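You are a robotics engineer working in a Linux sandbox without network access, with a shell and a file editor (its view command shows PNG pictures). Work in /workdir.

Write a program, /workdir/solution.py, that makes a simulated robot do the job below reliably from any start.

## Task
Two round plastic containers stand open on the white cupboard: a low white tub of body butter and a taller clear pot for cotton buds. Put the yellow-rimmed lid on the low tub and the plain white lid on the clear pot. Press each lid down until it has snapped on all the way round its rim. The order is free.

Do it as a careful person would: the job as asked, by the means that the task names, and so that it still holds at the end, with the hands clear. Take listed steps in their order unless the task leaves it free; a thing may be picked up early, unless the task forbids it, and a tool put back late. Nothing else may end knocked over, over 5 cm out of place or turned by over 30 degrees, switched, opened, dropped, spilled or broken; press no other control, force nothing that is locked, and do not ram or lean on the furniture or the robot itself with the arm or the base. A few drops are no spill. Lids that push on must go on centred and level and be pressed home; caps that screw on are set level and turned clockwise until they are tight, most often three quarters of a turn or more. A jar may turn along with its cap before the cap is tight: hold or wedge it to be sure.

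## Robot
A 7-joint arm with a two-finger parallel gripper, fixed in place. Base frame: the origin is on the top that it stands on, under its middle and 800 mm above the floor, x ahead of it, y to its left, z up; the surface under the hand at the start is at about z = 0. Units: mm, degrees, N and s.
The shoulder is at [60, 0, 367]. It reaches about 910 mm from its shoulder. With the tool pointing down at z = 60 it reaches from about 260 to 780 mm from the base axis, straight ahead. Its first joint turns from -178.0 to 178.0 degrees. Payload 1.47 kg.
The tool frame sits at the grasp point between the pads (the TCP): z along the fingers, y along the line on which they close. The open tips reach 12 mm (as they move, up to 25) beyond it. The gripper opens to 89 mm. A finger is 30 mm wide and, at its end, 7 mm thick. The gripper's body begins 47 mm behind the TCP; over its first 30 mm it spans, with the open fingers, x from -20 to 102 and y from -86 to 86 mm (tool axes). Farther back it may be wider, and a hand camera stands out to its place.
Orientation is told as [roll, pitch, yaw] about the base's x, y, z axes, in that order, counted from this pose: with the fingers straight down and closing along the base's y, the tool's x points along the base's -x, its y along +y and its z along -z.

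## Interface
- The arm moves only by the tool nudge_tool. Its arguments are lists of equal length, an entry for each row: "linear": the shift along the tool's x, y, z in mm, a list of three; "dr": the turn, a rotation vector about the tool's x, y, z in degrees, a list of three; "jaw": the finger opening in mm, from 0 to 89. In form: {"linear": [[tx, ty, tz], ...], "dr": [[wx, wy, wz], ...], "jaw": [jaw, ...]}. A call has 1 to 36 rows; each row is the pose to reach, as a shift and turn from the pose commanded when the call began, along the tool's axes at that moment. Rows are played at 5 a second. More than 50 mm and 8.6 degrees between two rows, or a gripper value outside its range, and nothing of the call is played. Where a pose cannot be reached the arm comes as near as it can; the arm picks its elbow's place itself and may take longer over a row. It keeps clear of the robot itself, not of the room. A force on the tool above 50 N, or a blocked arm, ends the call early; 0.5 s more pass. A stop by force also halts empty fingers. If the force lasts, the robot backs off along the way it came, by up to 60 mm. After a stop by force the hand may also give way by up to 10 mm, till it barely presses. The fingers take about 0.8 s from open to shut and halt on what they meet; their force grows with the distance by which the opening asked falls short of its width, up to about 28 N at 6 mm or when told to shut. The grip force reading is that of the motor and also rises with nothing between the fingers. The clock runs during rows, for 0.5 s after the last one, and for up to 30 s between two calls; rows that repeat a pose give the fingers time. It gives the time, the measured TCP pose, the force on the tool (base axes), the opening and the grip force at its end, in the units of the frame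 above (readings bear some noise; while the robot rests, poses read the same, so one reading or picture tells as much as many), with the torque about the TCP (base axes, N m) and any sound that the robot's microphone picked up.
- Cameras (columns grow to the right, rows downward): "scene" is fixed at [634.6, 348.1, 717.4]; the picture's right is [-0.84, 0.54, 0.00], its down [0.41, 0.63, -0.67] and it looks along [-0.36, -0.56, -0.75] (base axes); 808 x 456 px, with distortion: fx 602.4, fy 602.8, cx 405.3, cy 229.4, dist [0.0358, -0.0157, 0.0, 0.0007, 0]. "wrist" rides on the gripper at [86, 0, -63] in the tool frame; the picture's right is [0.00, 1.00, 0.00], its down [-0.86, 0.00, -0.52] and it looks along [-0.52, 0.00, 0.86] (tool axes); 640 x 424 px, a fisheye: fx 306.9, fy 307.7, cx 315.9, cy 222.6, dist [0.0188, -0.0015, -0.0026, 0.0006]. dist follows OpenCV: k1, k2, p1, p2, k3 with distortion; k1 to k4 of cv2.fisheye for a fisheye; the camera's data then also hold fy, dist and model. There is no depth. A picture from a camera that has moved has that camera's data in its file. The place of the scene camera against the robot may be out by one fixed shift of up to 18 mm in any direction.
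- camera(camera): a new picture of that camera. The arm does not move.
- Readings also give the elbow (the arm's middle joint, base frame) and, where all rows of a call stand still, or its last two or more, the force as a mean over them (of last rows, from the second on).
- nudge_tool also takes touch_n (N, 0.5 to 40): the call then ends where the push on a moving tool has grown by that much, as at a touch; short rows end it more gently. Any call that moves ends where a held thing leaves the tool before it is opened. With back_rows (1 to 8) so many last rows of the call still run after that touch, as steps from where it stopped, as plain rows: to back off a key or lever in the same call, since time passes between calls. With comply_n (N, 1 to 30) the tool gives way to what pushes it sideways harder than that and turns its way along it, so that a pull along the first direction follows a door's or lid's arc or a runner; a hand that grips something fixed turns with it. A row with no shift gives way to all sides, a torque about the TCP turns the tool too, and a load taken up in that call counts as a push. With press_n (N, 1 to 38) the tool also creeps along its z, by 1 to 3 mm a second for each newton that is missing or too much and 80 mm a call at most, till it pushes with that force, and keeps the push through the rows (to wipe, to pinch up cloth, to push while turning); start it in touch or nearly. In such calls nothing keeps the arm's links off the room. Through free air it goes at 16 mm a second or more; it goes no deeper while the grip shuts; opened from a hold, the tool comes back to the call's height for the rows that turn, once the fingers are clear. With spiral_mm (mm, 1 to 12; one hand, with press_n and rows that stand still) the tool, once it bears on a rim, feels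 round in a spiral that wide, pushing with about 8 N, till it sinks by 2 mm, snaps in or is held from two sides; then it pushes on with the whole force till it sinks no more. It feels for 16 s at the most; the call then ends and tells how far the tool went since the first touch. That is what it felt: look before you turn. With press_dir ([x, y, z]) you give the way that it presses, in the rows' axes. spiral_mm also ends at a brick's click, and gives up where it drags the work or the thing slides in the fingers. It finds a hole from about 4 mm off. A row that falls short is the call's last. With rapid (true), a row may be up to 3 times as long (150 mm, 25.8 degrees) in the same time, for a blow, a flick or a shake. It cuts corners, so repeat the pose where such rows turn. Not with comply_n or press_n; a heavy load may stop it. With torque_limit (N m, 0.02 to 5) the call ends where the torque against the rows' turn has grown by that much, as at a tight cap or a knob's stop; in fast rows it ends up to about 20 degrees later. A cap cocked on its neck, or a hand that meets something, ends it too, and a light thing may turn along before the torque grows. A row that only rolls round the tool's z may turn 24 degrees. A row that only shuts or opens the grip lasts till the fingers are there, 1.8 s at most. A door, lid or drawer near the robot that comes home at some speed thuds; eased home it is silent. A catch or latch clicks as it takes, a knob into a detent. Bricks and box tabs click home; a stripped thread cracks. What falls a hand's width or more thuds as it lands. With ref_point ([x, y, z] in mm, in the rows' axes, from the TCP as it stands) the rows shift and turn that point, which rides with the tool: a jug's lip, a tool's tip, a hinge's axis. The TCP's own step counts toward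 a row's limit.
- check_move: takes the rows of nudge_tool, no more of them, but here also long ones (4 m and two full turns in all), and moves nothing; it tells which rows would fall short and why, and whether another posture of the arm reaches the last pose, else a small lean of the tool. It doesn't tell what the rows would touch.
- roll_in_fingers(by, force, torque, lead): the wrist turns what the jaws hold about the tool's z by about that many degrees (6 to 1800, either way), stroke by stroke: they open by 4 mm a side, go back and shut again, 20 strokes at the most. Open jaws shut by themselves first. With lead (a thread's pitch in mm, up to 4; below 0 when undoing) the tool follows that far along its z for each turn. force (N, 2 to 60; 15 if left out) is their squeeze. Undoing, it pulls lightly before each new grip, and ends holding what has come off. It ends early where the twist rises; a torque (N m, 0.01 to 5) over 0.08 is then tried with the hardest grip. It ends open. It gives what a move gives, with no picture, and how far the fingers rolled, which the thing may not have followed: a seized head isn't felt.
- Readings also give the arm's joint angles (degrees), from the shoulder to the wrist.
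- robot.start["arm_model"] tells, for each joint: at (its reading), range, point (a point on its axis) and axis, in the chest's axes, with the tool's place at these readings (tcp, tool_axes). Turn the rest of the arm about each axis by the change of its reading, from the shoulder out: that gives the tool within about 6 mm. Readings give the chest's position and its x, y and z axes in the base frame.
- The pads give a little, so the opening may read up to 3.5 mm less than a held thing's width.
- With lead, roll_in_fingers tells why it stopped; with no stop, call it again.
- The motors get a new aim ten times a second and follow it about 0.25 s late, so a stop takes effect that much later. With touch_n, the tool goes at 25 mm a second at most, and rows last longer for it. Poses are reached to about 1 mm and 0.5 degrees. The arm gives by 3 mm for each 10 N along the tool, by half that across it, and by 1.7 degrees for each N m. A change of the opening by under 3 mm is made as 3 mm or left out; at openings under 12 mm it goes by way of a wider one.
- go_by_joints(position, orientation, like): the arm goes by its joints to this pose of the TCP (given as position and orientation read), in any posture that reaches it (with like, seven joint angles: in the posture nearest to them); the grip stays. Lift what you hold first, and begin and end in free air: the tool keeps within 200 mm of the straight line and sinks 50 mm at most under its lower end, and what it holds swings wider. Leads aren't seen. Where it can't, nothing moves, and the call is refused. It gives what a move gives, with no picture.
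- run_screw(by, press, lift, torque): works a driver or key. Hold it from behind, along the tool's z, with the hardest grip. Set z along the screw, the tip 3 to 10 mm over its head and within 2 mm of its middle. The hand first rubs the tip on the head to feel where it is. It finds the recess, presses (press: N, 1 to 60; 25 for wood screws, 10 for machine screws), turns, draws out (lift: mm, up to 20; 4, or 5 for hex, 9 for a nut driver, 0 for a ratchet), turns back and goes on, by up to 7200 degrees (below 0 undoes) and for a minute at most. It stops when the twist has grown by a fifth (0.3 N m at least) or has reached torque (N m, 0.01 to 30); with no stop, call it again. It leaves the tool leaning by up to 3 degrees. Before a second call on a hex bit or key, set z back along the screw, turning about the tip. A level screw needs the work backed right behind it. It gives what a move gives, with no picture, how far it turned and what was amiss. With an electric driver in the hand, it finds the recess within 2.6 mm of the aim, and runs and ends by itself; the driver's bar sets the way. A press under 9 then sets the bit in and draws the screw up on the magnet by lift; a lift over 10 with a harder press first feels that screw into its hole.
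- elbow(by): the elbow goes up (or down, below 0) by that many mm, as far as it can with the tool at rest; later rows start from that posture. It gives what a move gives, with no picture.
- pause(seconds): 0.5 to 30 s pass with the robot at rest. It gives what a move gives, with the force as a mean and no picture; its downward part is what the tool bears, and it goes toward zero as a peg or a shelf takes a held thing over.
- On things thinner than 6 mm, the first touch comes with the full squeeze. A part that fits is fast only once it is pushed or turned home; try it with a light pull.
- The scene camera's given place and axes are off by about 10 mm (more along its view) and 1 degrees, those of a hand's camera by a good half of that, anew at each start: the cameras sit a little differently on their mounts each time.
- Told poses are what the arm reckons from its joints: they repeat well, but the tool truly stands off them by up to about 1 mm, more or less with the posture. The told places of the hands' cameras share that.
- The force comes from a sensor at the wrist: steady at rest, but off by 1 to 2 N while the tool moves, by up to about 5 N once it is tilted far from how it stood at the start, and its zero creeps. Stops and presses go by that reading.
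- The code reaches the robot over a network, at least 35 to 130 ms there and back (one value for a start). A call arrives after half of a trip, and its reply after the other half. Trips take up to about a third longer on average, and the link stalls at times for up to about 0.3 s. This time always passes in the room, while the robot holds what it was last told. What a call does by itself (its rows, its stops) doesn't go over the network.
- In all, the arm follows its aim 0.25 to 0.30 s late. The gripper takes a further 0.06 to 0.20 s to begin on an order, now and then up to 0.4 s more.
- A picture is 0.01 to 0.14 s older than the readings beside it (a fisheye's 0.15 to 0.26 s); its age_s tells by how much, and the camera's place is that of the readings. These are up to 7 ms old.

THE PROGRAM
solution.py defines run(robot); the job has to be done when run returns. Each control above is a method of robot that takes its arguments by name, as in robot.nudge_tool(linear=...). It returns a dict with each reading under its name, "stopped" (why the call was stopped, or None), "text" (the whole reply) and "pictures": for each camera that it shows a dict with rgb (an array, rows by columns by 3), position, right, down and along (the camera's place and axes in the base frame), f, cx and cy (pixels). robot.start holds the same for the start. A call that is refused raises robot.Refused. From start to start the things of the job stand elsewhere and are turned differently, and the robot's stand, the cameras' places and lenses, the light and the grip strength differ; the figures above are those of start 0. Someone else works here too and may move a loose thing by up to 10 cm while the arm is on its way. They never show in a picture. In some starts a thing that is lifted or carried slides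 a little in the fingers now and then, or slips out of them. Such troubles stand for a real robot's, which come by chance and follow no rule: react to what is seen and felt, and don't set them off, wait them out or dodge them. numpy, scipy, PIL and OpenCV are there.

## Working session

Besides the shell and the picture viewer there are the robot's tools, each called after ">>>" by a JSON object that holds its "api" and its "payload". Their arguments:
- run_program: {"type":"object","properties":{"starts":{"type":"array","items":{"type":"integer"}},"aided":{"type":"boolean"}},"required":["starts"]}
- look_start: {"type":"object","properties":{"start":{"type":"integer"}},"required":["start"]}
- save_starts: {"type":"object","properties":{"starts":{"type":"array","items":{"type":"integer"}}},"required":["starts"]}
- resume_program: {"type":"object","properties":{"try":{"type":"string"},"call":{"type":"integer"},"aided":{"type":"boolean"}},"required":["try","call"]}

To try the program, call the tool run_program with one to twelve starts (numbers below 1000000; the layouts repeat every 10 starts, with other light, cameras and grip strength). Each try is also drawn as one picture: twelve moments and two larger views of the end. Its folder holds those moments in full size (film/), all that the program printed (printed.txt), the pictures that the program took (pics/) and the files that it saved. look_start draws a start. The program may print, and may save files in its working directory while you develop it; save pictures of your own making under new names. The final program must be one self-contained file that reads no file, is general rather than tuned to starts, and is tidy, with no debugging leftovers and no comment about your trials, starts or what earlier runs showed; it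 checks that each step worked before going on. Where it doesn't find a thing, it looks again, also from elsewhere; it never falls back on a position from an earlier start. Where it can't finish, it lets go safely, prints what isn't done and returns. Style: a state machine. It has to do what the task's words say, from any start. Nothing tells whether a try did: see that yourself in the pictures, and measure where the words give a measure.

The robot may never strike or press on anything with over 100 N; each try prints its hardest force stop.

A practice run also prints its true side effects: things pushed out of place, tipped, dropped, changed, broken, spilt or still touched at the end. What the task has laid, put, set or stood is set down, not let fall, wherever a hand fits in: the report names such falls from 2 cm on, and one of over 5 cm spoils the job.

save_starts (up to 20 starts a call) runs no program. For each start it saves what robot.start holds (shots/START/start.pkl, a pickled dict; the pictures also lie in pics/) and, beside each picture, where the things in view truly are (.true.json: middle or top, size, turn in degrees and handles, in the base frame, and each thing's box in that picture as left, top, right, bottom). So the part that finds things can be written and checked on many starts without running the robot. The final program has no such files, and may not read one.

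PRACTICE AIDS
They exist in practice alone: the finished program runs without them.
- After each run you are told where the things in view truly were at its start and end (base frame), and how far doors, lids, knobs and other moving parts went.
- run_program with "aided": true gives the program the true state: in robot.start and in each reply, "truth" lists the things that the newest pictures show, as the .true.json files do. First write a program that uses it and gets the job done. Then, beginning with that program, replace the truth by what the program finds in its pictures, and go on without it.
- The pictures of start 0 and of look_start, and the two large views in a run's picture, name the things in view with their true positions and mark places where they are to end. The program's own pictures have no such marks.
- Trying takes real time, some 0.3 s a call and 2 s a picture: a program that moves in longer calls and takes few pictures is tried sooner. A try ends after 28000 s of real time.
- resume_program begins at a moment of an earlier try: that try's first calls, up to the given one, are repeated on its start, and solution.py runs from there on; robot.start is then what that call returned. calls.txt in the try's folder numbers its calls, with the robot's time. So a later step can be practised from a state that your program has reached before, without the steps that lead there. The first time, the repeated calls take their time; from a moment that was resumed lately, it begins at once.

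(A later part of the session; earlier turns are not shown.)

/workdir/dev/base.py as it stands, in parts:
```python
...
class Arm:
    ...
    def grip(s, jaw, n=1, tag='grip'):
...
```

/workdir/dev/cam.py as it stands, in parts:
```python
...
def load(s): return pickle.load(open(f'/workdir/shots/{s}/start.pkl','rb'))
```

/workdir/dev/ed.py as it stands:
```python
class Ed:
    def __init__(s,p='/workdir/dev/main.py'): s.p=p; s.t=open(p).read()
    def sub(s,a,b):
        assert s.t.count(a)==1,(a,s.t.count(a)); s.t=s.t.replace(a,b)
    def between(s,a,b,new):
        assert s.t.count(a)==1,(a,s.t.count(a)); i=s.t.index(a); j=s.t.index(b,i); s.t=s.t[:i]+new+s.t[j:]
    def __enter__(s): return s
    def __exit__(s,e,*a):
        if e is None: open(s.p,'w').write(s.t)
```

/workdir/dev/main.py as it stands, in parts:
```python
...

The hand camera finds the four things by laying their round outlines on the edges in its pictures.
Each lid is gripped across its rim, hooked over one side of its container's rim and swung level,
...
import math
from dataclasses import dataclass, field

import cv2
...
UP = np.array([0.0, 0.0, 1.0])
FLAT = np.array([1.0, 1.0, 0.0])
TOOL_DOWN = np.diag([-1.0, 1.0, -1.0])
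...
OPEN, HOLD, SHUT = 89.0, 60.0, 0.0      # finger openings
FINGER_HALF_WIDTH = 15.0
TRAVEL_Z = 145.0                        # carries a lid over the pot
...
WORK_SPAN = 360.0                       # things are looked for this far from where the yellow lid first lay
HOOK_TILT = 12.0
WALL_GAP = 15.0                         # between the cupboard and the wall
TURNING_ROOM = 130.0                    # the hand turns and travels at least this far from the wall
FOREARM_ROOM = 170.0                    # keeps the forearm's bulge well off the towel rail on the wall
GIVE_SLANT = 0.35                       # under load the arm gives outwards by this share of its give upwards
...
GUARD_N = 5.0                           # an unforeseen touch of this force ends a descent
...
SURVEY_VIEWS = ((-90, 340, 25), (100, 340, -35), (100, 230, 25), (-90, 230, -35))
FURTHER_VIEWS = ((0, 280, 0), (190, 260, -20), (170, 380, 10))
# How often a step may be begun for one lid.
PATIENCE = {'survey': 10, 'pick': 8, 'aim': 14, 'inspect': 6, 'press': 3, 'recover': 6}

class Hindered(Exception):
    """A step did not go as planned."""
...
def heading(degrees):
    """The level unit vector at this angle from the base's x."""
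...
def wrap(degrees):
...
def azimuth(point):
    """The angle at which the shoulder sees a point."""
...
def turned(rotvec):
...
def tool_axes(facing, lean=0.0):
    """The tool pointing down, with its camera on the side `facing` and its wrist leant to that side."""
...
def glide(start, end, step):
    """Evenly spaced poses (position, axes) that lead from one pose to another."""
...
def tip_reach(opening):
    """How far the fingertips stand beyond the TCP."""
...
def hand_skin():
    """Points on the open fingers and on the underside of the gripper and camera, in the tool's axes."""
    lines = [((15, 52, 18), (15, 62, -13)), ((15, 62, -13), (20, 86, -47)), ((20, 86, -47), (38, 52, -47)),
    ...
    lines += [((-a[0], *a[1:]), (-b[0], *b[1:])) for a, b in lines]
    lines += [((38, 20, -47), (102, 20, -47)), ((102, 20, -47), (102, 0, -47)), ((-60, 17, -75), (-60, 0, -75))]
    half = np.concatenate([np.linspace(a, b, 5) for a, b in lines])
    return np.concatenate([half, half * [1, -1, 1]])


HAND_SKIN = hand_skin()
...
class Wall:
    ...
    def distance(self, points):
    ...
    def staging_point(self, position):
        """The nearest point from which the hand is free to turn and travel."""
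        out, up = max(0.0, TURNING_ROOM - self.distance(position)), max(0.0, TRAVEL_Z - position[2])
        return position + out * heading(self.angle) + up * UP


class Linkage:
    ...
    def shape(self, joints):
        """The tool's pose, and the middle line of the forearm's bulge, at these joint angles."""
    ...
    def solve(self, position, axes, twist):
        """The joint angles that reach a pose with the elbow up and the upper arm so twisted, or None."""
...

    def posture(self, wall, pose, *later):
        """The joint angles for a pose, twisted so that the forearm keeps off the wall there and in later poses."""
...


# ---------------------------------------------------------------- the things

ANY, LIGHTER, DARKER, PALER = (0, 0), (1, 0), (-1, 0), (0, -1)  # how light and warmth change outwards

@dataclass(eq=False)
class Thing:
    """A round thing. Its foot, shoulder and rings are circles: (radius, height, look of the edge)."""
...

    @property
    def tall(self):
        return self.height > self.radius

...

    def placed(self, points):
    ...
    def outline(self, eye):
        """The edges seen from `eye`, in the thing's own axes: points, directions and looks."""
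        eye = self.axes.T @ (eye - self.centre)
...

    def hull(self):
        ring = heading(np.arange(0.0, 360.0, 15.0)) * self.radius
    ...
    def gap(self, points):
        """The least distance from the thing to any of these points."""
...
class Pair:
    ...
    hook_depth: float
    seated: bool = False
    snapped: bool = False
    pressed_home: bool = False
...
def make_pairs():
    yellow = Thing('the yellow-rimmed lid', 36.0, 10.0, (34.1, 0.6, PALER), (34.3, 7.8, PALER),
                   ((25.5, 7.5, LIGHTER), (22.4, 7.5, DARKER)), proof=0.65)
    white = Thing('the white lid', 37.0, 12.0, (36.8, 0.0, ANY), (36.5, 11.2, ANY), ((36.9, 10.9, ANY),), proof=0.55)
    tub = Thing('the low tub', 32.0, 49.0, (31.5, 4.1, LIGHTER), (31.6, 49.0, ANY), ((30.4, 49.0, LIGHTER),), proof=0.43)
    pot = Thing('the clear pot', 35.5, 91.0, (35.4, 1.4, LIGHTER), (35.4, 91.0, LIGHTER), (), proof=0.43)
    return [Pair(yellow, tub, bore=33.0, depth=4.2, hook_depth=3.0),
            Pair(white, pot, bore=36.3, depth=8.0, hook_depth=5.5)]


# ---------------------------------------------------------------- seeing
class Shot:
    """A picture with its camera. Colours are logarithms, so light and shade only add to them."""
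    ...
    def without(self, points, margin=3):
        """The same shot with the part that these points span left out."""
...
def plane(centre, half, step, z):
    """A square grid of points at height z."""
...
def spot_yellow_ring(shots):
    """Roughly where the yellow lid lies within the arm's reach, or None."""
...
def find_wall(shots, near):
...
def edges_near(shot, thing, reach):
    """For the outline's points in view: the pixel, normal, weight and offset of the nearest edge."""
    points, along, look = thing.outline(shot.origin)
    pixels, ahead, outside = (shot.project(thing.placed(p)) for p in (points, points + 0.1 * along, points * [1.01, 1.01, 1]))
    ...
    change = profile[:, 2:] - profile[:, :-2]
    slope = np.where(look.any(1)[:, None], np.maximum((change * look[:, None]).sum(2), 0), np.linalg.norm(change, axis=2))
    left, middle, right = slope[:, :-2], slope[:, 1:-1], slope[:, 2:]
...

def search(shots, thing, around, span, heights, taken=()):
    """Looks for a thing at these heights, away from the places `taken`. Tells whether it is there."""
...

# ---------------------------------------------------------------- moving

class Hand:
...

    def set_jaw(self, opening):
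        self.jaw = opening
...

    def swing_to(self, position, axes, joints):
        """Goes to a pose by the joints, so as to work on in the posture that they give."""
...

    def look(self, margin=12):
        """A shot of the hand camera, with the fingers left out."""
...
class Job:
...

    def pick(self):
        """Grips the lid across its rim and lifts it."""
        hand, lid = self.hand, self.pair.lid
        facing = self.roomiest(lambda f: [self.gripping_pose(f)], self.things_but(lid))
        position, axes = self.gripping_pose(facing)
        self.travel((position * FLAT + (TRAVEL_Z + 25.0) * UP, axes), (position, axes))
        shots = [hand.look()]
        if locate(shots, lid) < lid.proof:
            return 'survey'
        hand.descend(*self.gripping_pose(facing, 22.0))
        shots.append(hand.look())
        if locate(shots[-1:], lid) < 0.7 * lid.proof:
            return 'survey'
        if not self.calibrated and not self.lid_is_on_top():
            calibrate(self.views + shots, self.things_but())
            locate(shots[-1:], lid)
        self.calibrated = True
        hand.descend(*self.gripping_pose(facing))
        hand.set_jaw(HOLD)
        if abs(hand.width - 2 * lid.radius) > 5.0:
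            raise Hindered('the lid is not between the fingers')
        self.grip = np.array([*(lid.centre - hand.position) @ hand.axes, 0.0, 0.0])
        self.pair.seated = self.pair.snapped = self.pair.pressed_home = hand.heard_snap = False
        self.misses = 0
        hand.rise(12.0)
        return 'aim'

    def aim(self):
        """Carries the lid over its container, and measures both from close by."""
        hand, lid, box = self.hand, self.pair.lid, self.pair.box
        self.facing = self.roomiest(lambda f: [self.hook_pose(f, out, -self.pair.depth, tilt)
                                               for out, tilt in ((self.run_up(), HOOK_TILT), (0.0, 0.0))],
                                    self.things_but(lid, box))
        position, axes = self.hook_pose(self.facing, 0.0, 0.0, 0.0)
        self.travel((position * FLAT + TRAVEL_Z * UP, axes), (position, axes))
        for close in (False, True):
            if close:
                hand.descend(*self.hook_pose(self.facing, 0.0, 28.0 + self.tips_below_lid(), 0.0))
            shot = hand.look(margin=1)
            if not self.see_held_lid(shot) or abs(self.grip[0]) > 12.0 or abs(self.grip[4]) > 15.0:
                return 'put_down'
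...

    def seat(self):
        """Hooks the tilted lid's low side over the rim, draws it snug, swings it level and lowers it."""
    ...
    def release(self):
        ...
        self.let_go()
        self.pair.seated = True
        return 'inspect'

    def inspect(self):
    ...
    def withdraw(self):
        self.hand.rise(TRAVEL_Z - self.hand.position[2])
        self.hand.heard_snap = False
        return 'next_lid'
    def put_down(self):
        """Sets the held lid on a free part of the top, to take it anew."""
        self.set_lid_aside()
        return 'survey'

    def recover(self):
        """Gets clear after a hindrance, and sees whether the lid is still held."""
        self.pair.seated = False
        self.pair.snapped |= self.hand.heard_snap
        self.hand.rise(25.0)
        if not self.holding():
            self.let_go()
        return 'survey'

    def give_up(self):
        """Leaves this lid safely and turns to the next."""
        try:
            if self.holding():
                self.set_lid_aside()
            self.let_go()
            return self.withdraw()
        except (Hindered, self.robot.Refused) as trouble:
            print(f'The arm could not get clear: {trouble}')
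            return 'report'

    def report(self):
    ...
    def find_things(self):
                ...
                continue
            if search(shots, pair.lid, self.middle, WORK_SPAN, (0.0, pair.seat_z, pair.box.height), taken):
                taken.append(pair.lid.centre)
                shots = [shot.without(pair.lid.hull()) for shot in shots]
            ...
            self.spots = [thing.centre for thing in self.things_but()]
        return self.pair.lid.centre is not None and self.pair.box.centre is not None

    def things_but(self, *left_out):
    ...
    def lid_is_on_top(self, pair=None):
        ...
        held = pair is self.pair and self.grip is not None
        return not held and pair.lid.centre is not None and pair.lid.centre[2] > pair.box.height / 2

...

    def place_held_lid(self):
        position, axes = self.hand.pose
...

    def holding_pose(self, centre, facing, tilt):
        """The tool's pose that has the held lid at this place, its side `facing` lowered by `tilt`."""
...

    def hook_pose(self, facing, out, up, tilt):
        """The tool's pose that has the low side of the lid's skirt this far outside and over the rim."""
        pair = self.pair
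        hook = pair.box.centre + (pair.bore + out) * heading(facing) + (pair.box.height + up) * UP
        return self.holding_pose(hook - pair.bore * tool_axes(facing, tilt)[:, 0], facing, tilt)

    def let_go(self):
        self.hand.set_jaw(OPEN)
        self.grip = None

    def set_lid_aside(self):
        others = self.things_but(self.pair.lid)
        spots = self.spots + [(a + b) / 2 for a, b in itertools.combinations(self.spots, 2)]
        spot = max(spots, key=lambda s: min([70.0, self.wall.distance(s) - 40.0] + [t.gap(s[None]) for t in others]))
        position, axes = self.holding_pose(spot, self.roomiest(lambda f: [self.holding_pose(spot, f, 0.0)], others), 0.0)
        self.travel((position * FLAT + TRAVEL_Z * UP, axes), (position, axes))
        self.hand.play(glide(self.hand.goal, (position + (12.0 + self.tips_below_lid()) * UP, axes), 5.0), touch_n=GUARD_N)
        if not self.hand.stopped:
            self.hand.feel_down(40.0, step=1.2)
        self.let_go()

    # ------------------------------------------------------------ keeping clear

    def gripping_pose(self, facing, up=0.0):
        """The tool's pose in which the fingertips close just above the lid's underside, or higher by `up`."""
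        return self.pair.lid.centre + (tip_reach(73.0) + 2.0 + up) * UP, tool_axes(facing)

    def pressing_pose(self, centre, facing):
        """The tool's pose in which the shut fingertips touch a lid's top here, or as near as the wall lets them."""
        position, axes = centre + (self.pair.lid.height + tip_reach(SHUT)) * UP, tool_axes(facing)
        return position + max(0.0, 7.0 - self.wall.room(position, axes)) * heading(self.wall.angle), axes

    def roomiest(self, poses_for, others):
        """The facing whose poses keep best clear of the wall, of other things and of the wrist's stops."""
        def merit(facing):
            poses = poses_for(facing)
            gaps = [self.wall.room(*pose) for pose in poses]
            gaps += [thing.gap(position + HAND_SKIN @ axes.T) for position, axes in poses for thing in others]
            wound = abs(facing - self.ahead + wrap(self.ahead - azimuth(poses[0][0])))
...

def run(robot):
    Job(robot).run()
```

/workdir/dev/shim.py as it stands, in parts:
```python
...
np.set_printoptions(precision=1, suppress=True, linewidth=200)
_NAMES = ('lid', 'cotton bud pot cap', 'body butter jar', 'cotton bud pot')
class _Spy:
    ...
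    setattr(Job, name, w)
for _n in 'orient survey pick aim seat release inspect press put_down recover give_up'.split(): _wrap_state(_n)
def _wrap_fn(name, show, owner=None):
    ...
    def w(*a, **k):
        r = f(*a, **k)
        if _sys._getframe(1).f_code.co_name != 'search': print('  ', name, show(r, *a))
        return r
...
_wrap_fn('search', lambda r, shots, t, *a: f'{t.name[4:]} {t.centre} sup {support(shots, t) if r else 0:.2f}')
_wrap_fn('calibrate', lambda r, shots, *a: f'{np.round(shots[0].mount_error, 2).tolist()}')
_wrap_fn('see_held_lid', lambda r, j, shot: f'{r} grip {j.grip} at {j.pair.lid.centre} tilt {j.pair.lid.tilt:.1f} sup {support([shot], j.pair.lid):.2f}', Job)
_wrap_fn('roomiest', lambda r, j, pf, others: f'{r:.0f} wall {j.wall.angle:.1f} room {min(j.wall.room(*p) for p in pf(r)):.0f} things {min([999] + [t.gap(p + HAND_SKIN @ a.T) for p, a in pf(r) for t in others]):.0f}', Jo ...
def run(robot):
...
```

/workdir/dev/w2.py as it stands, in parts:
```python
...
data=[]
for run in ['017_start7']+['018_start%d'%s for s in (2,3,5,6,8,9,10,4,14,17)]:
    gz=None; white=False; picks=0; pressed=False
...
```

View /workdir/dev/v.png

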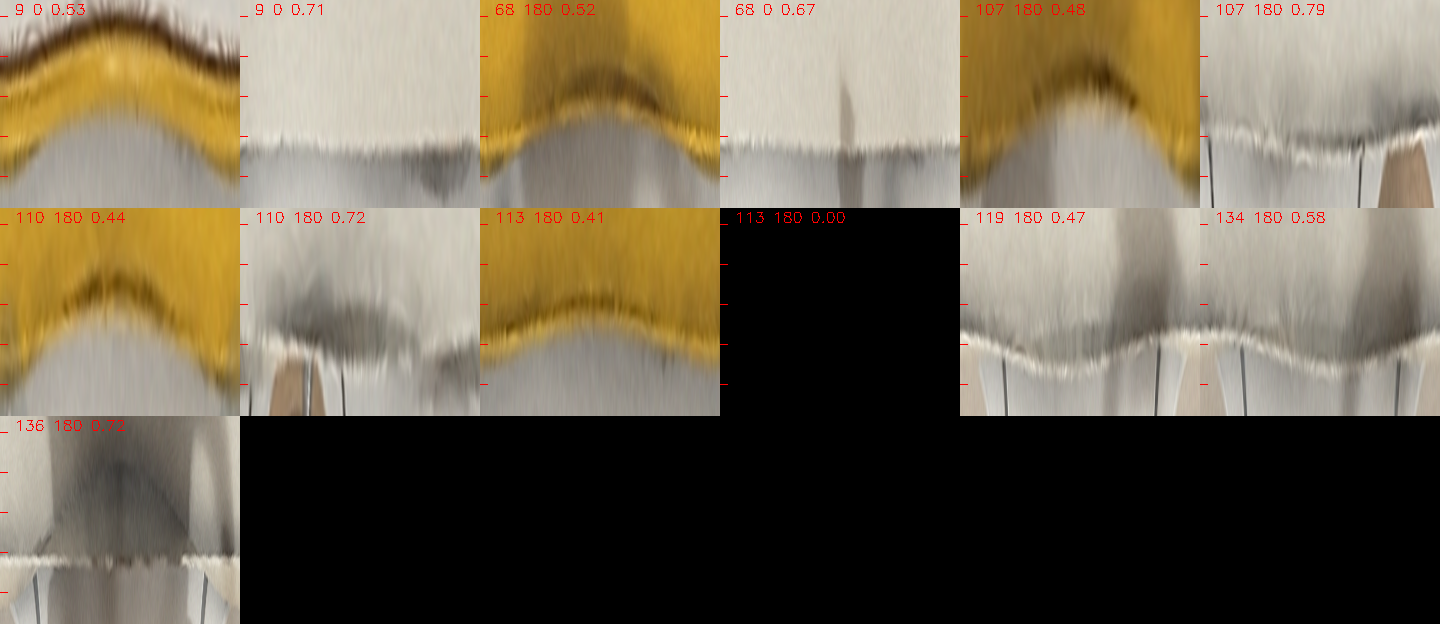

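```bash
cd /workdir/dev; cp main.py main_v3.py; python - <<'E'
from ed import Ed
with Ed() as e:
    e.sub("from dataclasses import dataclass, field\n","from dataclasses import dataclass, field, replace\n")
    e.sub("""HOOK_TILT = 12.0
""","""HOOK_TILT = 12.0
AWRY = 4.0                              # a lid that tilts more is laid flat and taken anew
TURNING_LEANS = (-55.0, 40.0)           # the hand's lean as it takes an upturned lid, and as it stands it on edge
""")
    e.sub("""TURNING_ROOM = 130.0                    # the hand turns and travels at least this far from the wall
""","")
    e.sub("""PATIENCE = {'survey': 10, 'pick': 8, 'aim': 14, 'inspect': 6, 'press': 3, 'recover': 6}""",
          """PATIENCE = {'survey': 16, 'pick': 12, 'aim': 20, 'seat': 10, 'inspect': 8, 'press': 3, 'turn_over': 4, 'recover': 8}""")
    e.sub('''    """Points on the open fingers and on the underside of the gripper and camera, in the tool's axes."""''',
          '''    """Points on the open fingers, the underside of the gripper and camera, and the wrist, in the tool's axes."""''')
    e.sub("""((-60, 17, -75), (-60, 0, -75))]
""","""((-60, 17, -75), (-60, 0, -75))]
    lines += [((-x, y, -100), (-x, y, -220)) for x, y in ((50, 0), (35, 35), (0, 50))]
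""")
    e.sub('''        """The nearest point from which the hand is free to turn and travel."""
        out, up = max(0.0, TURNING_ROOM - self.distance(position)), max(0.0, TRAVEL_Z - position[2])
''','''        """The nearest point from which the hand is free to turn and travel; higher up, the towel rail is in its way."""
        room = np.interp(position[2], [200.0, 280.0], [130.0, 200.0])
        out, up = max(0.0, room - self.distance(position)), max(0.0, TRAVEL_Z - position[2])
''')
    e.between('''@dataclass(eq=False)
class Thing:''','''    @property
    def tall(self):''','''@dataclass(frozen=True)
class Look:
    """How a round thing shows from above. Its foot, shoulder and rings are circles: (radius, height, kind of edge)."""
    foot: tuple
    shoulder: tuple
    rings: tuple
    proof: float  # the share of this outline that must lie on edges for the thing to count as seen


@dataclass(eq=False)
class Thing:
    """A lid or a container."""
    name: str
    radius: float
    height: float
    upright_look: Look
    upturned_look: Look = None
    upturned: bool = False
    centre: np.ndarray = None  # of its lower face
    axes: np.ndarray = field(default_factory=lambda: np.eye(3))

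    @property
    def look(self):
        return self.upturned_look if self.upturned else self.upright_look

''')
    e.between('''        """The edges seen from `eye`''','''    def hull(self):''','''        """The edges seen from `eye`, in the thing's own axes: points, directions and kinds."""
        eye, foot, shoulder = self.axes.T @ (eye - self.centre), self.look.foot, self.look.shoulder
        angles = np.arange(0.0, 360.0, 5.0)
        near = heading(angles) @ eye > self.radius
        arcs = [(ring, angles) for ring in self.look.rings] + [(foot, angles[near]), (shoulder, angles[~near])]
        parts = [(heading(a) * r + z * UP, heading(a + 90), kind) for (r, z, kind), a in arcs]
        if math.hypot(*eye[:2]) > self.radius and self.tall:
            spread = math.degrees(math.acos(self.radius / math.hypot(*eye[:2])))
            shares = np.linspace(0.1, 0.95, int(self.height / 3))[:, None]
            for angle in math.degrees(math.atan2(eye[1], eye[0])) + np.array([-spread, spread]):
                low, high = (heading(angle) * r + z * UP for r, z, _ in (foot, shoulder))
                parts.append((low + shares * (high - low), np.tile(UP, (len(shares), 1)), shoulder[2]))
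        parts = [(points, along, np.tile(kind, (len(points), 1))) for points, along, kind in parts]
        return [np.concatenate(column) for column in zip(*parts)]

''')
    e.sub("""    seated: bool = False
""","""    strayed: bool = False  # the lid may lie anyhow
    seated: bool = False
""")
    e.between("    yellow = Thing('the yellow","    return [Pair(yellow","""    yellow = Thing('the yellow-rimmed lid', 36.0, 10.0,
                   Look((34.1, 0.6, PALER), (34.3, 7.8, PALER), ((25.5, 7.5, LIGHTER), (22.4, 7.5, DARKER)), 0.65),
                   Look((34.3, 2.2, PALER), (34.1, 9.4, PALER), ((32.3, 10.0, LIGHTER),), 0.55))
    white = Thing('the white lid', 37.0, 12.0,
                  Look((36.8, 0.0, ANY), (36.5, 11.2, ANY), ((36.9, 10.9, ANY),), 0.55),
                  Look((36.5, 0.8, ANY), (37.3, 12.0, DARKER), ((35.4, 12.0, LIGHTER),), 0.55))
    tub = Thing('the low tub', 32.0, 49.0, Look((31.5, 4.1, LIGHTER), (31.6, 49.0, ANY), ((30.4, 49.0, LIGHTER),), 0.43))
    pot = Thing('the clear pot', 35.5, 91.0, Look((35.4, 1.4, LIGHTER), (35.4, 91.0, LIGHTER), (), 0.43))
""")
    e.sub("    points, along, look = thing.outline(shot.origin)","    points, along, kind = thing.outline(shot.origin)")
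    e.sub("np.where(look.any(1)[:, None], np.maximum((change * look[:, None])","np.where(kind.any(1)[:, None], np.maximum((change * kind[:, None])")
    e.between("def search(shots, thing,","# ---------------------------------------------------------------- moving",'''def level_guesses(shots, thing, around, span, heights, taken):
    """Copies of a thing, level at these heights and away from the places `taken`, where edges form its circles."""
    grid = plane(around, span, 2.0, 0.0)
    circles = (thing.look.foot, thing.look.shoulder) if thing.tall else (thing.look.shoulder,)
    for z in heights:
        score = sum(ring_score(shots, grid + (z + up) * UP, radius) for radius, up, _ in circles)
        for place in taken:
            score[np.linalg.norm(grid - place * FLAT, axis=2) < 40] = -1
        for _ in range(4):
            place = grid.reshape(-1, 3)[score.argmax()]
            score[np.linalg.norm(grid - place, axis=2) < 12] = -1
            yield replace(thing, centre=place + z * UP, axes=np.eye(3))


def leaning_guesses(lid, boxes):
    """Copies of a lid that stand on the top and lean on one of the containers."""
    for box, side, tilt in itertools.product(boxes, np.arange(0.0, 360.0, 20.0), (30.0, 50.0, 70.0)):
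        run, rise = lid.radius * heading(tilt)[:2]
        out = box.radius + min(box.height, 2 * rise) * run / rise - run
        yield replace(lid, centre=box.centre + out * heading(side) + rise * UP, axes=turned(tilt * heading(side + 90)))


def ranked(shots, guesses):
    """The guesses, each moved to fit, with the best first."""
    return sorted(guesses, key=lambda guess: -locate(shots, guess, (4, 2, 1.5)))


def adopt(shots, thing, guess):
    """Gives a thing the pose of a guess if the shots bear it out, else no place. Tells which."""
    thing.centre = guess.centre if support(shots, guess) >= guess.look.proof else None
    thing.axes, thing.upturned = guess.axes, guess.upturned
    return thing.centre is not None


def search(shots, thing, around, span, heights, taken=()):
    """Looks for a thing that is upright and level at one of these heights. Tells whether it is there."""
    guesses = level_guesses(shots, replace(thing, upturned=False), around, span, heights, taken)
    return adopt(shots, thing, ranked(shots, guesses)[0])


def search_strayed(shots, lid, around, span, boxes, taken):
    """Looks for a lid that may lie either way up: on the top, perched on a container or leaning on one."""
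    heights, guesses = [0.0] + [box.height - 3.0 for box in boxes], []
    for side in (replace(lid, upturned=False), replace(lid, upturned=True)):
        guesses += ranked(shots, level_guesses(shots, side, around, span, heights, taken))[:3]
        guesses += ranked(shots, leaning_guesses(side, [box for box in boxes if box.centre is not None]))[:4]
    return adopt(shots, lid, max(guesses, key=lambda guess: locate_freely(shots, guess)))


''')
    # hand
    e.sub('''    def set_jaw(self, opening):''','''    def rise_to(self, z):
        if z > self.position[2]:
            self.rise(z - self.position[2])

    def set_jaw(self, opening):''')
    # states
    e.between("    def pick(self):","    def seat(self):",'''    def pick(self):
        """Grips the lid across its rim and lifts it."""
        hand, lid = self.hand, self.pair.lid
        # Both fingers are to meet a tilted lid at the same height.
        facing = self.roomiest(lambda f: [self.gripping_pose(f)], self.things_but(lid),
                               cost=lambda f: 60.0 * abs(lid.axes[:, 2] @ heading(f + 90)))
        position, axes = self.gripping_pose(facing)
        self.travel((position * FLAT + (TRAVEL_Z + 25.0) * UP, axes), (position, axes))
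        shots = [hand.look()]
        if locate(shots, lid) < 0.8 * lid.look.proof:
            return 'survey'
        hand.descend(*self.gripping_pose(facing, 22.0))
        shots.append(hand.look())
        if lid.tilt < AWRY and locate(shots[-1:], lid) < 0.7 * lid.look.proof:
            return 'survey'
        if not self.calibrated and not self.pair.strayed:
            calibrate(self.views + shots, self.things_but())
            locate(shots[-1:], lid)
        self.calibrated = True
        hand.descend(*self.gripping_pose(facing))
        self.take_hold()
        hand.rise(12.0)
        return 'aim'

    def aim(self):
        """Carries the lid over its container, and measures both from close by."""
        hand, lid, box = self.hand, self.pair.lid, self.pair.box
        if box.centre is None or not self.lid_is_held_well():
            return 'put_down'
        self.facing = self.roomiest(lambda f: [self.hook_pose(f, out, -self.pair.depth, tilt)
                                               for out, tilt in ((self.run_up(), HOOK_TILT), (0.0, 0.0))],
                                    self.things_but(lid, box))
        position, axes = self.hook_pose(self.facing, 0.0, 0.0, 0.0)
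        self.travel((position * FLAT + TRAVEL_Z * UP, axes), (position, axes))
        for close in (False, True):
            if close:
                hand.descend(*self.hook_pose(self.facing, 0.0, 28.0 + self.tips_below_lid(), 0.0))
            shot = hand.look(margin=1)
            if not (self.see_held_lid(shot) and self.lid_is_held_well()):
                return 'put_down'
            if locate([shot.without(lid.hull())], box) < box.look.proof:
                return 'survey'
        return 'seat'

''')
    e.sub("""        self.pair.seated = True
        return 'inspect'
""","""        self.pair.seated, self.pair.strayed = True, False
        return 'inspect'
""")
    e.sub("""        self.hand.rise(TRAVEL_Z - self.hand.position[2])
""","""        self.hand.rise_to(TRAVEL_Z)
""")
    e.sub("""        self.set_lid_aside()
        return 'survey'

""","""        self.set_lid_aside()
        return 'turn_over' if self.pair.lid.upturned else 'survey'

    def turn_over(self):
        \"\"\"Takes the upturned lid with the hand leaning back, stands it on its edge and tips it forward.\"\"\"
        hand, lid = self.hand, self.pair.lid
        facing = self.roomiest(lambda f: self.turning_poses(lid.centre, f), self.things_but(lid))
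        self.travel((lid.centre + TRAVEL_Z * UP, tool_axes(facing)), *self.turning_poses(lid.centre, facing))
        if not search_strayed([hand.look()], lid, lid.centre, 40.0, [], ()) or not lid.upturned:
            return 'survey'
        taking, standing = self.turning_poses(lid.centre * FLAT, facing)
        hand.follow(glide(hand.goal, (taking[0] + 100.0 * UP, taking[1]), 15.0))
        hand.descend(*taking)
        self.take_hold()
        hand.rise(lid.radius + 25.0)
        hand.follow(glide(hand.goal, (standing[0] + 15.0 * UP, standing[1]), 15.0))
        if hand.play(glide(hand.goal, hand.shifted(-25.0 * UP), 1.5), touch_n=GUARD_N):
            raise Hindered('the lid does not meet the top')
        hand.play(glide(hand.goal, hand.shifted(25.0 * heading(facing) - 9.0 * UP), 3.0), touch_n=20.0)
        self.let_go()
        return 'survey'

""")
    e.sub("""        self.hand.rise(25.0)
        if not self.holding():""","""        self.hand.rise_to(min(TRAVEL_Z, self.hand.position[2] + 25.0))
        if not self.holding():""")
    e.sub("""            if search(shots, pair.lid, self.middle, WORK_SPAN, (0.0, pair.seat_z, pair.box.height), taken):
                taken.append""","""            if pair.strayed:
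                search_strayed(shots, pair.lid, self.middle, WORK_SPAN, [other.box for other in self.pairs], taken)
            else:
                search(shots, pair.lid, self.middle, WORK_SPAN, (0.0, pair.seat_z), taken)
            if pair.lid.centre is not None:
                taken.append""")
    e.sub("""        return self.pair.lid.centre is not None and self.pair.box.centre is not None
""","""        lid, box = self.pair.lid, self.pair.box
        return lid.centre is not None and (box.centre is not None or lid.tilt > AWRY)  # a leaning lid may hide it
""")
    e.sub("""pair.lid.centre[2] > pair.box.height / 2""","""abs(pair.lid.centre[2] - pair.box.height) < 12.0""")
    e.sub('''    def place_held_lid(self):''','''    def take_hold(self):
        """Closes the fingers on the lid and notes how it sits in them."""
        hand, pair, lid = self.hand, self.pair, self.pair.lid
        hand.set_jaw(HOLD)
        if abs(hand.width - 2 * lid.radius) > 5.0:
            raise Hindered('the lid is not between the fingers')
        down = -lid.axes[:, 2] @ hand.axes
        self.grip = np.array([*(lid.centre - hand.position) @ hand.axes, 0.0, math.degrees(math.atan2(down[0], down[2]))])
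        pair.seated = pair.snapped = pair.pressed_home = hand.heard_snap = False
        self.misses = 0

    def lid_is_held_well(self):
        return not self.pair.lid.upturned and abs(self.grip[0]) < 12.0 and abs(self.grip[4]) < AWRY

    def place_held_lid(self):''')
    e.between("    def holding_pose(self","    # ------------------------------------------------------------ keeping clear",'''    def hook_pose(self, facing, out, up, tilt):
        """The tool's pose that lowers the lid's side `facing` by `tilt`, and has it this far outside and over the rim."""
        pair, lid_axes = self.pair, tool_axes(facing, tilt)
        hook = pair.box.centre + (pair.bore + out) * heading(facing) + (pair.box.height + up) * UP
        axes = lid_axes @ turned([*self.grip[3:], 0.0]).T
        return hook - pair.bore * lid_axes[:, 0] - axes @ self.grip[:3], axes

    def let_go(self):
        self.hand.set_jaw(OPEN)
        self.grip, self.pair.strayed = None, True

    def set_lid_aside(self):
        hand, lid, spot = self.hand, self.pair.lid, self.free_spot()
        position = spot + tip_reach(hand.width) * UP
        axes = tool_axes(self.roomiest(lambda f: [(position, tool_axes(f))], self.things_but(lid)))
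        self.travel((spot + TRAVEL_Z * UP, axes), (position, axes))
        hand.descend(position + (lid.radius + 10.0) * UP, axes)
        hand.play(glide(hand.goal, (position - 4.0 * UP, axes), 1.5), touch_n=GUARD_N)
        self.let_go()
        lid.centre, lid.axes = spot, np.eye(3)

''')
    e.between("    def gripping_pose(self","    def pressing_pose(",'''    def gripping_pose(self, facing, up=0.0):
        """The tool's pose in which the fingertips close just above the lid's lower face, or higher by `up`."""
        lid = self.pair.lid
        middle = lid.placed(lid.height / 2 * UP)
        below = lid.height / 2 - 2.0 + 6.0 * math.sin(math.radians(lid.tilt))
        return middle + (tip_reach(73.0) - below + up) * UP, tool_axes(facing)

    def turning_poses(self, centre, facing):
        """The tool's poses that take a lid here by the fingertips' lower corners, and stand it on its edge."""
        corner = np.array([-FINGER_HALF_WIDTH, 0.0, tip_reach(73.0)])
        places = centre + 1.5 * UP, centre + self.pair.lid.radius * UP - 25.0 * heading(facing)
        leaning = (tool_axes(facing, lean) for lean in TURNING_LEANS)
        return [(place - axes @ corner, axes) for place, axes in zip(places, leaning)]

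''')
    e.between("    def roomiest(self","def run(robot):",'''    def clearance(self, poses, others):
        """The least gap between the hand in these poses and the wall or the other things."""
        gaps = [thing.gap(position + HAND_SKIN @ axes.T) for position, axes in poses for thing in others]
        return min(gaps + [self.wall.room(*pose) for pose in poses])

    def roomiest(self, poses_for, others, cost=lambda facing: 0.0):
        """The facing whose poses keep best clear of the wall, of other things and of the wrist's stops."""
        def merit(facing):
            poses = poses_for(facing)
            wound = abs(facing - self.ahead + wrap(self.ahead - azimuth(poses[0][0])))
            strain = 0.02 * abs(facing - self.ahead) + max(0.0, wound - 112.0)
            return min(25.0, self.clearance(poses, others)) - strain - cost(facing)

        return max(self.ahead + np.arange(-85.0, 86.0, 5.0), key=merit)

    def free_spot(self):
        """A place on the top with room to lay the lid down, and to turn it over if need be."""
        others = self.things_but(self.pair.lid)

        def room(spot):
            turning = self.turning_poses(spot, self.roomiest(lambda f: self.turning_poses(spot, f), others))
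            gaps = [self.wall.distance(spot) - 40.0] + [thing.gap(spot[None]) for thing in others]
            return min(70.0, self.clearance(turning, others) + 50.0, *gaps)

        return max((np.mean(three, axis=0) for three in itertools.combinations_with_replacement(self.spots, 3)), key=room)

    def travel(self, pose, *later):
        """Goes to a pose over all things and off the wall, in a posture that also suits the `later` poses."""
        hand = self.hand
        start, end = self.wall.staging_point(hand.position), (self.wall.staging_point(pose[0]), pose[1])
        if np.linalg.norm(start - hand.position) > 2.0:
            risen = hand.position * FLAT + start[2] * UP, hand.axes
            hand.follow(glide(hand.goal, risen, 20.0) + glide(risen, (start, hand.axes), 20.0))
        joints = self.linkage.posture(self.wall, end, pose, *later)
        try:
            hand.swing_to(*end, joints)
        except self.robot.Refused:  # it may find a way from more open ground
            hand.follow(glide(hand.goal, (self.viewpoint(*FURTHER_VIEWS[0])[0], hand.axes), 20.0))
            hand.swing_to(*end, joints)
        hand.follow(glide(hand.goal, pose, 15.0))


''')
E
grep -n "\.proof\|holding_pose\|TURNING_ROOM" main.py
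python - <<'E'
import re
s=open('/workdir/dev/shim.py').read()
s=s.replace("put_down recover give_up'","put_down turn_over recover give_up'")
s=s.replace("if _sys._getframe(1).f_code.co_name != 'search':","if _sys._getframe(1).f_code.co_name not in ('<lambda>', 'room'):")
s=s.replace("_wrap_fn('calibrate'","_wrap_fn('search_strayed', lambda r, shots, t, *a: f'{t.name[4:]} {t.centre} tilt {t.tilt:.0f} upturned {t.upturned} sup {support(shots, t) if r else 0:.2f}')\n_wrap_fn('calibrate'")
s=s.replace("room {min(j.wall.room(*p) for p in pf(r)):.0f} things {min([999] + [t.gap(p + HAND_SKIN @ a.T) for p, a in pf(r) for t in others]):.0f}","room {j.clearance(pf(r), []):.0f} things {j.clearance(pf(r), others):.0f}")
open('/workdir/dev/shim.py','w').write(s)
E
python - <<'E'
import sys,pickle; sys.path.insert(0,'/workdir/dev')
from replay import *
N=('lid','body butter jar','cotton bud pot cap','cotton bud pot')
for k in (10,1,2,3,4,5,6,7,8,9):
    run={1:'014_start1',7:'017_start7'}.get(k,f'018_start{k}')
    for j,n,state,l in replay(run):
        if n>12: break
    sh=[Shot(p) for p in j.robot.start['pictures'].values()]
    j.middle=spot_yellow_ring(sh); j.wall=find_wall(sh,j.middle); j.ahead = azimuth(j.middle) + np.clip(wrap(j.wall.angle - azimuth(j.middle)), -120, 120)
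    for nm,t in zip(N,[t for p in j.pairs for t in (p.lid,p.box)]): t.centre=np.array(j.truth[nm]['centre'])*FLAT
    j.spots=[t.centre for t in j.things_but()]; out=[]
    for p in j.pairs:
        j.pair=p; s=j.free_spot(); o=j.things_but(p.lid); f=j.roomiest(lambda f:j.turning_poses(s,f),o); ps=j.turning_poses(s,f)
        q=np.array(j.linkage.posture(j.wall,(s+TRAVEL_Z*UP,tool_axes(f)),*ps))
        out.append(f'{s[:2]} f{f-j.wall.angle:.0f} clr {j.clearance(ps,o):.0f} gap {min(t.gap(s[None]) for t in o):.0f} tw{q[2]:.0f} J6 '+' '.join('%.0f'%j.linkage.solve(*x,0.4*q[2])[5] for x in ps))
        p.lid.centre=p.box.centre+p.seat_z*UP
    print(k,' | '.join(out))
E
```

```text
510:    thing.centre = guess.centre if support(shots, guess) >= guess.look.proof else None
709:        if locate(shots, lid) < 0.8 * lid.look.proof:
713:        if lid.tilt < AWRY and locate(shots[-1:], lid) < 0.7 * lid.look.proof:
740:            if locate([shot.without(lid.hull())], box) < box.look.proof:
10 [422.3 -94. ] f-30 clr 13 gap 60 tw-45 J6 68 45 | [400. -50.] f-5 clr 27 gap 122 tw-45 J6 71 36
1 [ 450. -150.] f-65 clr 29 gap 113 tw-45 J6 64 61 | [ 450. -150.] f-65 clr 29 gap 129 tw-45 J6 64 61
2 [ 400. -100.] f-55 clr 14 gap 63 tw-45 J6 66 53 | [400. -50.] f-25 clr 25 gap 101 tw-45 J6 67 43
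3 [500.7 -88.3] f-75 clr -3 gap 65 tw-45 J6 62 74 | [500.7 -38.3] f-35 clr 10 gap 92 tw-45 J6 66 57
4 [ 450. -150.] f-65 clr 30 gap 113 tw-45 J6 64 61 | [ 450. -150.] f-65 clr 26 gap 134 tw-45 J6 64 61
5 [424. 212.] f-60 clr 30 gap 113 tw-45 J6 64 63 | [424. 212.] f-60 clr 30 gap 130 tw-45 J6 64 63
6 [ 450. -100.] f-70 clr 32 gap 113 tw-45 J6 65 64 | [ 450. -100.] f-70 clr 32 gap 184 tw-45 J6 65 64
7 [ 450. -150.] f-65 clr 28 gap 113 tw-45 J6 64 61 | [ 450. -150.] f-70 clr 28 gap 119 tw-45 J6 64 64
8 [ 400. -150.] f-55 clr 25 gap 113 tw-45 J6 66 52 | [ 400. -150.] f-55 clr 25 gap 144 tw-45 J6 66 52
9 [ 400. -150.] f-80 clr 13 gap 113 tw-45 J6 67 61 | [ 400. -100.] f-50 clr 25 gap 113 tw-45 J6 66 51
```

```bash
cd /workdir/dev; python - <<'E'
import pickle,numpy as np
m=pickle.load(open('/workdir/shots/0/start.pkl','rb'))['arm_model']
print([round(float(np.linalg.norm(np.subtract(p,m['tcp'])))) for p in m['point']])
E
cat > inject_flip.py <<'E'


# ---- development only: turns each lid upside down first ----
_did = set(); _lie = []
_aim, _strayed = Job.aim, search_strayed
def _aim2(j):
    if j.pair.lid.name not in _did:
        _did.add(j.pair.lid.name); _lie.append(1); j.pair.lid.upturned = True; print('INJECT flip')
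    return _aim(j)
def search_strayed(shots, lid, *a):
    r = _strayed(shots, lid, *a)
    if _lie: _lie.pop(); lid.upturned = True
    return r
Job.aim = _aim2
E
sed -i 's/((-x, y, -100), (-x, y, -220))/((-x, y, -100), (-x, y, -300))/' main.py
cat main.py shim.py inject_flip.py > ../solution.py
```

```text
[323, 323, 485, 458, 258, 258, 150]
```

>>> {"api": "run_program", "payload": {"starts": [1006], "aided": true}}

```text
start 1006: the program ran to its end; ended at 47 s after 73 calls; force stops 0; side effects: none; picture: runs/021_start1006/film.png
truly, at the start (base frame, mm): body butter jar middle [619.0, 102.0, 25.0], turned -78.0 degrees; cotton bud pot middle [644.0, 2.0, 46.0], turned 122.0 degrees; lid middle [450.0, -100.0, 5.0], turned 180.0 degrees; cotton bud pot cap middle [450.0, 50.0, 6.0], turned 180.0 degrees
truly, at the end (base frame, mm): body butter jar middle [619.0, 102.0, 25.0], turned -78.0 degrees; cotton bud pot middle [644.0, 2.0, 46.0], turned 122.0 degrees; cotton bud pot cap middle [450.0, 50.0, 6.0], turned 180.0 degrees; lid middle [450.0, -100.0, 5.0], turned 180.0 degrees; cotton bud middle [623.0, 10.0, 40.0], turned -112.0 degrees; cotton bud middle [622.0, -4.0, 40.0], turned -76.0 degrees; cotton bud middle [632.0, 21.0, 40.0], turned -148.0 degrees; cotton bud middle [629.0, -16.0, 40.0], turned -40.0 degrees; cotton bud middle [646.0, 25.0, 40.0], turned 176.0 degrees; cotton bud middle [642.0, -21.0, 40.0], turned -4.0 degrees; cotton bud middle [659.0, 19.0, 40.0], turned 140.0 degrees; cotton bud middle [656.0, -18.0, 40.0], turned 32.0 degrees; cotton bud middle [666.0, 7.0, 40.0], turned 104.0 degrees; cotton bud middle [665.0, -7.0, 40.0], turned 68.0 degrees
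orie surv reco surv reco surv reco surv reco surv reco surv reco surv reco surv reco surv give surv reco surv reco surv reco surv reco surv reco surv reco surv reco surv reco surv give | rail 131 | t 47.1
Hindered in step survey: it found no way there; nothing moved
Hindered in step survey: it found no way there; nothing moved
Not done: the yellow-rimmed lid snapped on the low tub.
Not done: the white lid snapped on the clear pot.
```

```bash
cd /workdir/dev; head -12 ../runs/021_start1006/trace.txt | cut -c1-150; python - <<'E'
import pickle,glob,numpy as np
np.set_printoptions(precision=0,suppress=True,linewidth=200)
for run in sorted(glob.glob('/workdir/runs/020_*'))+sorted(glob.glob('/workdir/runs/01[89]_*6')):
    log=pickle.load(open(run+'/log.pkl','rb'))
    g=[e for e in log if e[0]=='go_by_joints']
    print(run[-9:],np.array(log[0][2]['joint angles']),'->',*( (np.array(g[0][1]['position']),np.array(g[0][1]['orientation']),np.array(g[0][1]['like']),np.array(g[0][2]['joint angles'])) if g else ()))
E
cat main.py > ../solution.py; cat >> ../solution.py <<'E'


def run(robot):
    np.set_printoptions(precision=0, suppress=True, linewidth=200)
    j = Job(robot); j.orient(); h = j.hand
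    pose = j.viewpoint(*SURVEY_VIEWS[0]); q = j.linkage.posture(j.wall, pose)
    print('goal', pose[0], np.array(q), j.wall.angle, j.middle)
    h.follow(glide(h.goal, (j.viewpoint(*FURTHER_VIEWS[0])[0], h.axes), 20.0))
    def go(tag, pose, q):
        o = Rotation.from_matrix(pose[1] @ TOOL_DOWN).as_euler('xyz', degrees=True).tolist()
        try:
            r = robot.go_by_joints(position=pose[0].tolist(), orientation=o, **({'like': list(q)} if q is not None else {}))
            h.arrive(r, pose); print(tag, 'ok', np.array(r['joint angles']), r['time']); return True
        except robot.Refused as e:
            print(tag, 'refused', None if q is None else np.array(q), e)
    for tw in (q[2], 0, -15, 15, -30, 30):
        if go(f'tw{tw}', pose, j.linkage.solve(*pose, tw).tolist()): return
    for f in (90, 60, 0, -60):
        p = pose[0], tool_axes(f)
        if go(f'facing {f}', p, j.linkage.solve(*p, 0).tolist()):
            go('then', pose, q); return
    go('free', pose, None)
E
```

```text
STATE orient
STATE survey
   . #1 travel    t2 [296.2, -34.1, 348.2] [0.0, 0.0, -0.1] F [0.2, 0.2, -0.1] w 88.7   tw8 rail131
   . go_by_joints REFUSED it found no way there; nothing moved
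   . #2 travel    t6 [421.6, 48.2, 290.2] [0.0, 0.0, 0.0] F [0.3, 0.3, 0.0] w 88.7   tw35 rail158
   . go_by_joints REFUSED it found no way there; nothing moved
Hindered in step survey: it found no way there; nothing moved
STATE recover
   . #3 set_jaw   t6 [421.5, 48.0, 290.2] [0.0, 0.0, 0.0] F [-0.1, 0.2, 0.1] w 88.7   tw35 rail158
STATE survey
   . go_by_joints REFUSED it found no way there; nothing moved
   . #4 travel    t8 [421.5, 48.0, 290.2] [0.0, 0.0, -0.1] F [-0.1, 0.2, 0.0] w 88.7   tw35 rail158
start1000 [  95.  -28.  -69.  133.  -30.   62. -136.] -> [308.  53. 290.] [  0.   0. -65.] [  12.  -44.    0.  159.   -0.   64. -102.] [  12.  -44.    0.  160.    0.   64. -102.]
start1001 [  58.  -18.  -43.  128.  -13.   66. -158.] -> [356.  53. 290.] [  0.   0. -66.] [  10.  -32.    0.  152.    0.   60. -104.] [   9.  -32.    1.  152.    0.   60. -104.]
start1002 [  83.   60. -112.  126.   53.   88.  131.] -> [303.  46. 290.] [  0.   0. -64.] [  11.  -46.    0.  160.    0.   65. -105.] [  11.  -46.    0.  160.    0.   65. -105.]
start1003 [-106.  -52.   68.  126.   47.   82.  123.] -> [351.  50. 290.] [  0.   0. -62.] [  10.  -33.    0.  153.   -0.   60. -109.] [   9.  -33.    1.  153.    1.   60. -109.]
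start1004 [-57. -24.  24. 146.  12.  58. 139.] -> [355.  41. 290.] [  0.   0. -63.] [   8.  -32.    0.  153.    0.   60. -109.] [   9.  -33.   -1.  153.   -1.   60. -108.]
start1005 [  44.  -12.   -7.  122.   -2.   70. -142.] -> [220. 290. 290.] [  0.   0. -19.] [  45.  -26.   15.  147.    8.   58. -107.] [  46.  -26.   14.  147.    7.   58. -106.]
start1006 [-25. -43.  -1. 149.  -1.  74. 154.] ->
start1007 [  32.   -3.    6.  114.    0.   68. -142.] -> [331.  28. 290.] [  0.   0. -58.] [   6.  -39.    0.  157.    0.   62. -116.] [   8.  -39.   -2.  157.   -1.   62. -116.]
start1008 [  56.  -20.  -47.  129.  -16.   66. -163.] -> [307.  62. 290.] [  0.   0. -67.] [  -2.  -45.   15.  159.   12.   65. -110.] [  -0.  -45.   13.  159.   10.   65. -108.]
start1009 [  75.  -25.  -64.  133.  -25.   61. -154.] -> [292.  61. 290.] [  0.   0. -61.] [  15.  -48.    0.  161.   -0.   66. -104.] [  16.  -48.   -1.  161.   -1.   66. -104.]
18_start6 [  87.   57. -106.  132.   55.   79.  134.] -> [352. 107. 290.] [  0.   0. -62.] [   4.  -30.   15.  150.    9.   59. -105.] [   4.  -30.   15.  150.    8.   59. -105.]
9_start26 [ -22.   32.   32.   86.  -18.   67. -167.] -> [348.  81. 290.] [  0.   0. -59.] [  16.  -32.    0.  152.    0.   60. -105.] [  16.  -32.   -1.  153.   -0.   60. -105.]
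```

>>> {"api": "run_program", "payload": {"starts": [1006], "aided": true}}

```text
start 1006: the program ran to its end; ended at 10 s after 2 calls; force stops 0; side effects: none; picture: runs/022_start1006/film.png
truly, at the start (base frame, mm): body butter jar middle [619.0, 102.0, 25.0], turned -78.0 degrees; cotton bud pot middle [644.0, 2.0, 46.0], turned 122.0 degrees; lid middle [450.0, -100.0, 5.0], turned 180.0 degrees; cotton bud pot cap middle [450.0, 50.0, 6.0], turned 180.0 degrees
truly, at the end (base frame, mm): body butter jar middle [619.0, 102.0, 25.0], turned -78.0 degrees; cotton bud pot middle [644.0, 2.0, 46.0], turned 122.0 degrees; cotton bud pot cap middle [450.0, 50.0, 6.0], turned 180.0 degrees; lid middle [450.0, -100.0, 5.0], turned 180.0 degrees; cotton bud middle [623.0, 10.0, 40.0], turned -112.0 degrees; cotton bud middle [622.0, -4.0, 40.0], turned -76.0 degrees; cotton bud middle [632.0, 21.0, 40.0], turned -148.0 degrees; cotton bud middle [629.0, -16.0, 40.0], turned -40.0 degrees; cotton bud middle [646.0, 25.0, 40.0], turned 176.0 degrees; cotton bud middle [642.0, -21.0, 40.0], turned -4.0 degrees; cotton bud middle [659.0, 19.0, 40.0], turned 140.0 degrees; cotton bud middle [656.0, -18.0, 40.0], turned 32.0 degrees; cotton bud middle [666.0, 7.0, 40.0], turned 104.0 degrees; cotton bud middle [665.0, -7.0, 40.0], turned 68.0 degrees
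goal [330. 106. 290.] [   5.  -35.   15.  154.   10.   61. -103.] 91.0 [424. -96.   0.]
tw15.0 ok [   6.  -35.   14.  154.    9.   61. -102.] 9.8
```

```bash
cd /workdir/dev; python - <<'E'
from replay import *
for run in ('020_start1006','021_start1006'):
    log=pickle.load(open(f'/workdir/runs/{run}/log.pkl','rb')); r=R(); r.start=log[0][2]; j=Job(r); j.orient()
    pose=j.viewpoint(*SURVEY_VIEWS[0]); end=(j.wall.staging_point(pose[0]),pose[1])
    print(j.middle,j.wall.angle,pose[0],np.array(j.linkage.posture(j.wall,end,pose)), Rotation.from_matrix(pose[1] @ TOOL_DOWN).as_euler('xyz', degrees=True))
    print([np.array(e[2]['joint angles']) for e in log[:3]])
E
cat ../runs/022_start1006/calls.txt | cut -c1-300; head -5 ../runs/021_start1006/calls.txt | cut -c1-400
```

```text
[424. -96.   0.] 91.0 [330.5 106.4 290. ] [ -29.9  -48.9   45.   151.7   34.3   71.  -125.1] [  0.   0. -64.]
[array([-25.2, -42.9,  -1. , 149.4,  -0.7,  73.5, 154.3]), array([-22.6, -44.4,  -0.8, 150.2,  -0.6,  74.2, 157. ]), array([-22.9, -44.5,  -0.6, 146.1,  -0.4,  78.3, 156.8])]
[424. -96.   0.] 91.0 [330.5 106.4 290. ] [ -29.9  -48.9   45.   151.7   34.3   71.  -125.1] [  0.   0. -64.]
[array([-25.2, -42.9,  -1. , 149.4,  -0.7,  73.5, 154.3]), array([-19.5, -50.1,   8.5, 152.5,   6.7,  77.3, 164.5]), array([-30.1, -21.9,  35.4, 141. ,  14.8,  58. , 175.4])]
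1 3.6 s nudge_tool
2 9.8 s go_by_joints
1 2.5 s nudge_tool
2 5.5 s nudge_tool
3 6.5 s nudge_tool
4 7.9 s nudge_tool
5 8.8 s nudge_tool
```

```bash
cd /workdir/dev; python - <<'E'
from ed import Ed
with Ed() as e:
    e.between("    def posture(self, wall","# ---------------------------------------------------------------- the things",'''    def postures(self, wall, pose, *later):
        """Joint angles for a pose; first those whose twist keeps the forearm off the wall, also in later poses."""
        choices = []
        for twist in np.arange(-45.0, 46.0, 15.0):
            # The arm undoes much of the twist by itself as it moves on.
            joints = [self.solve(*pose, twist)] + [self.solve(*other, 0.4 * twist) for other in later]
            if all(angles is not None for angles in joints):
                lack = [max(0.0, FOREARM_ROOM - wall.distance(self.shape(angles)[2]).min()) for angles in joints]
                choices.append((np.linalg.norm(lack) + 0.3 * abs(twist), joints[0].tolist()))
        return [joints for _, joints in sorted(choices)]


''')
    e.between("    def swing_to(self","    def look(self, margin",'''    def swing_to(self, position, axes, postures):
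        """Goes to a pose by the joints, so as to work on in the first of these postures that has a way to it."""
        orientation = Rotation.from_matrix(axes @ TOOL_DOWN).as_euler('xyz', degrees=True)
        for joints in postures:
            try:
                reply = self.robot.go_by_joints(position=position.tolist(), orientation=orientation.tolist(), like=joints)
            except self.robot.Refused:
                continue
            if not self.arrive(reply, (position, axes)):
                raise Hindered(self.stopped)
            return
        raise Hindered('the arm finds no way there')

''')
    e.between("        joints = self.linkage.posture(self.wall, end","        hand.follow(glide(hand.goal, pose, 15.0))","""        hand.swing_to(*end, self.linkage.postures(self.wall, end, *later))
""")
    e.sub("(-x, y, -300))","(-x, y, -260))")
E
cat main.py shim.py inject_flip.py > ../solution.py
```

```text
(no output)
```

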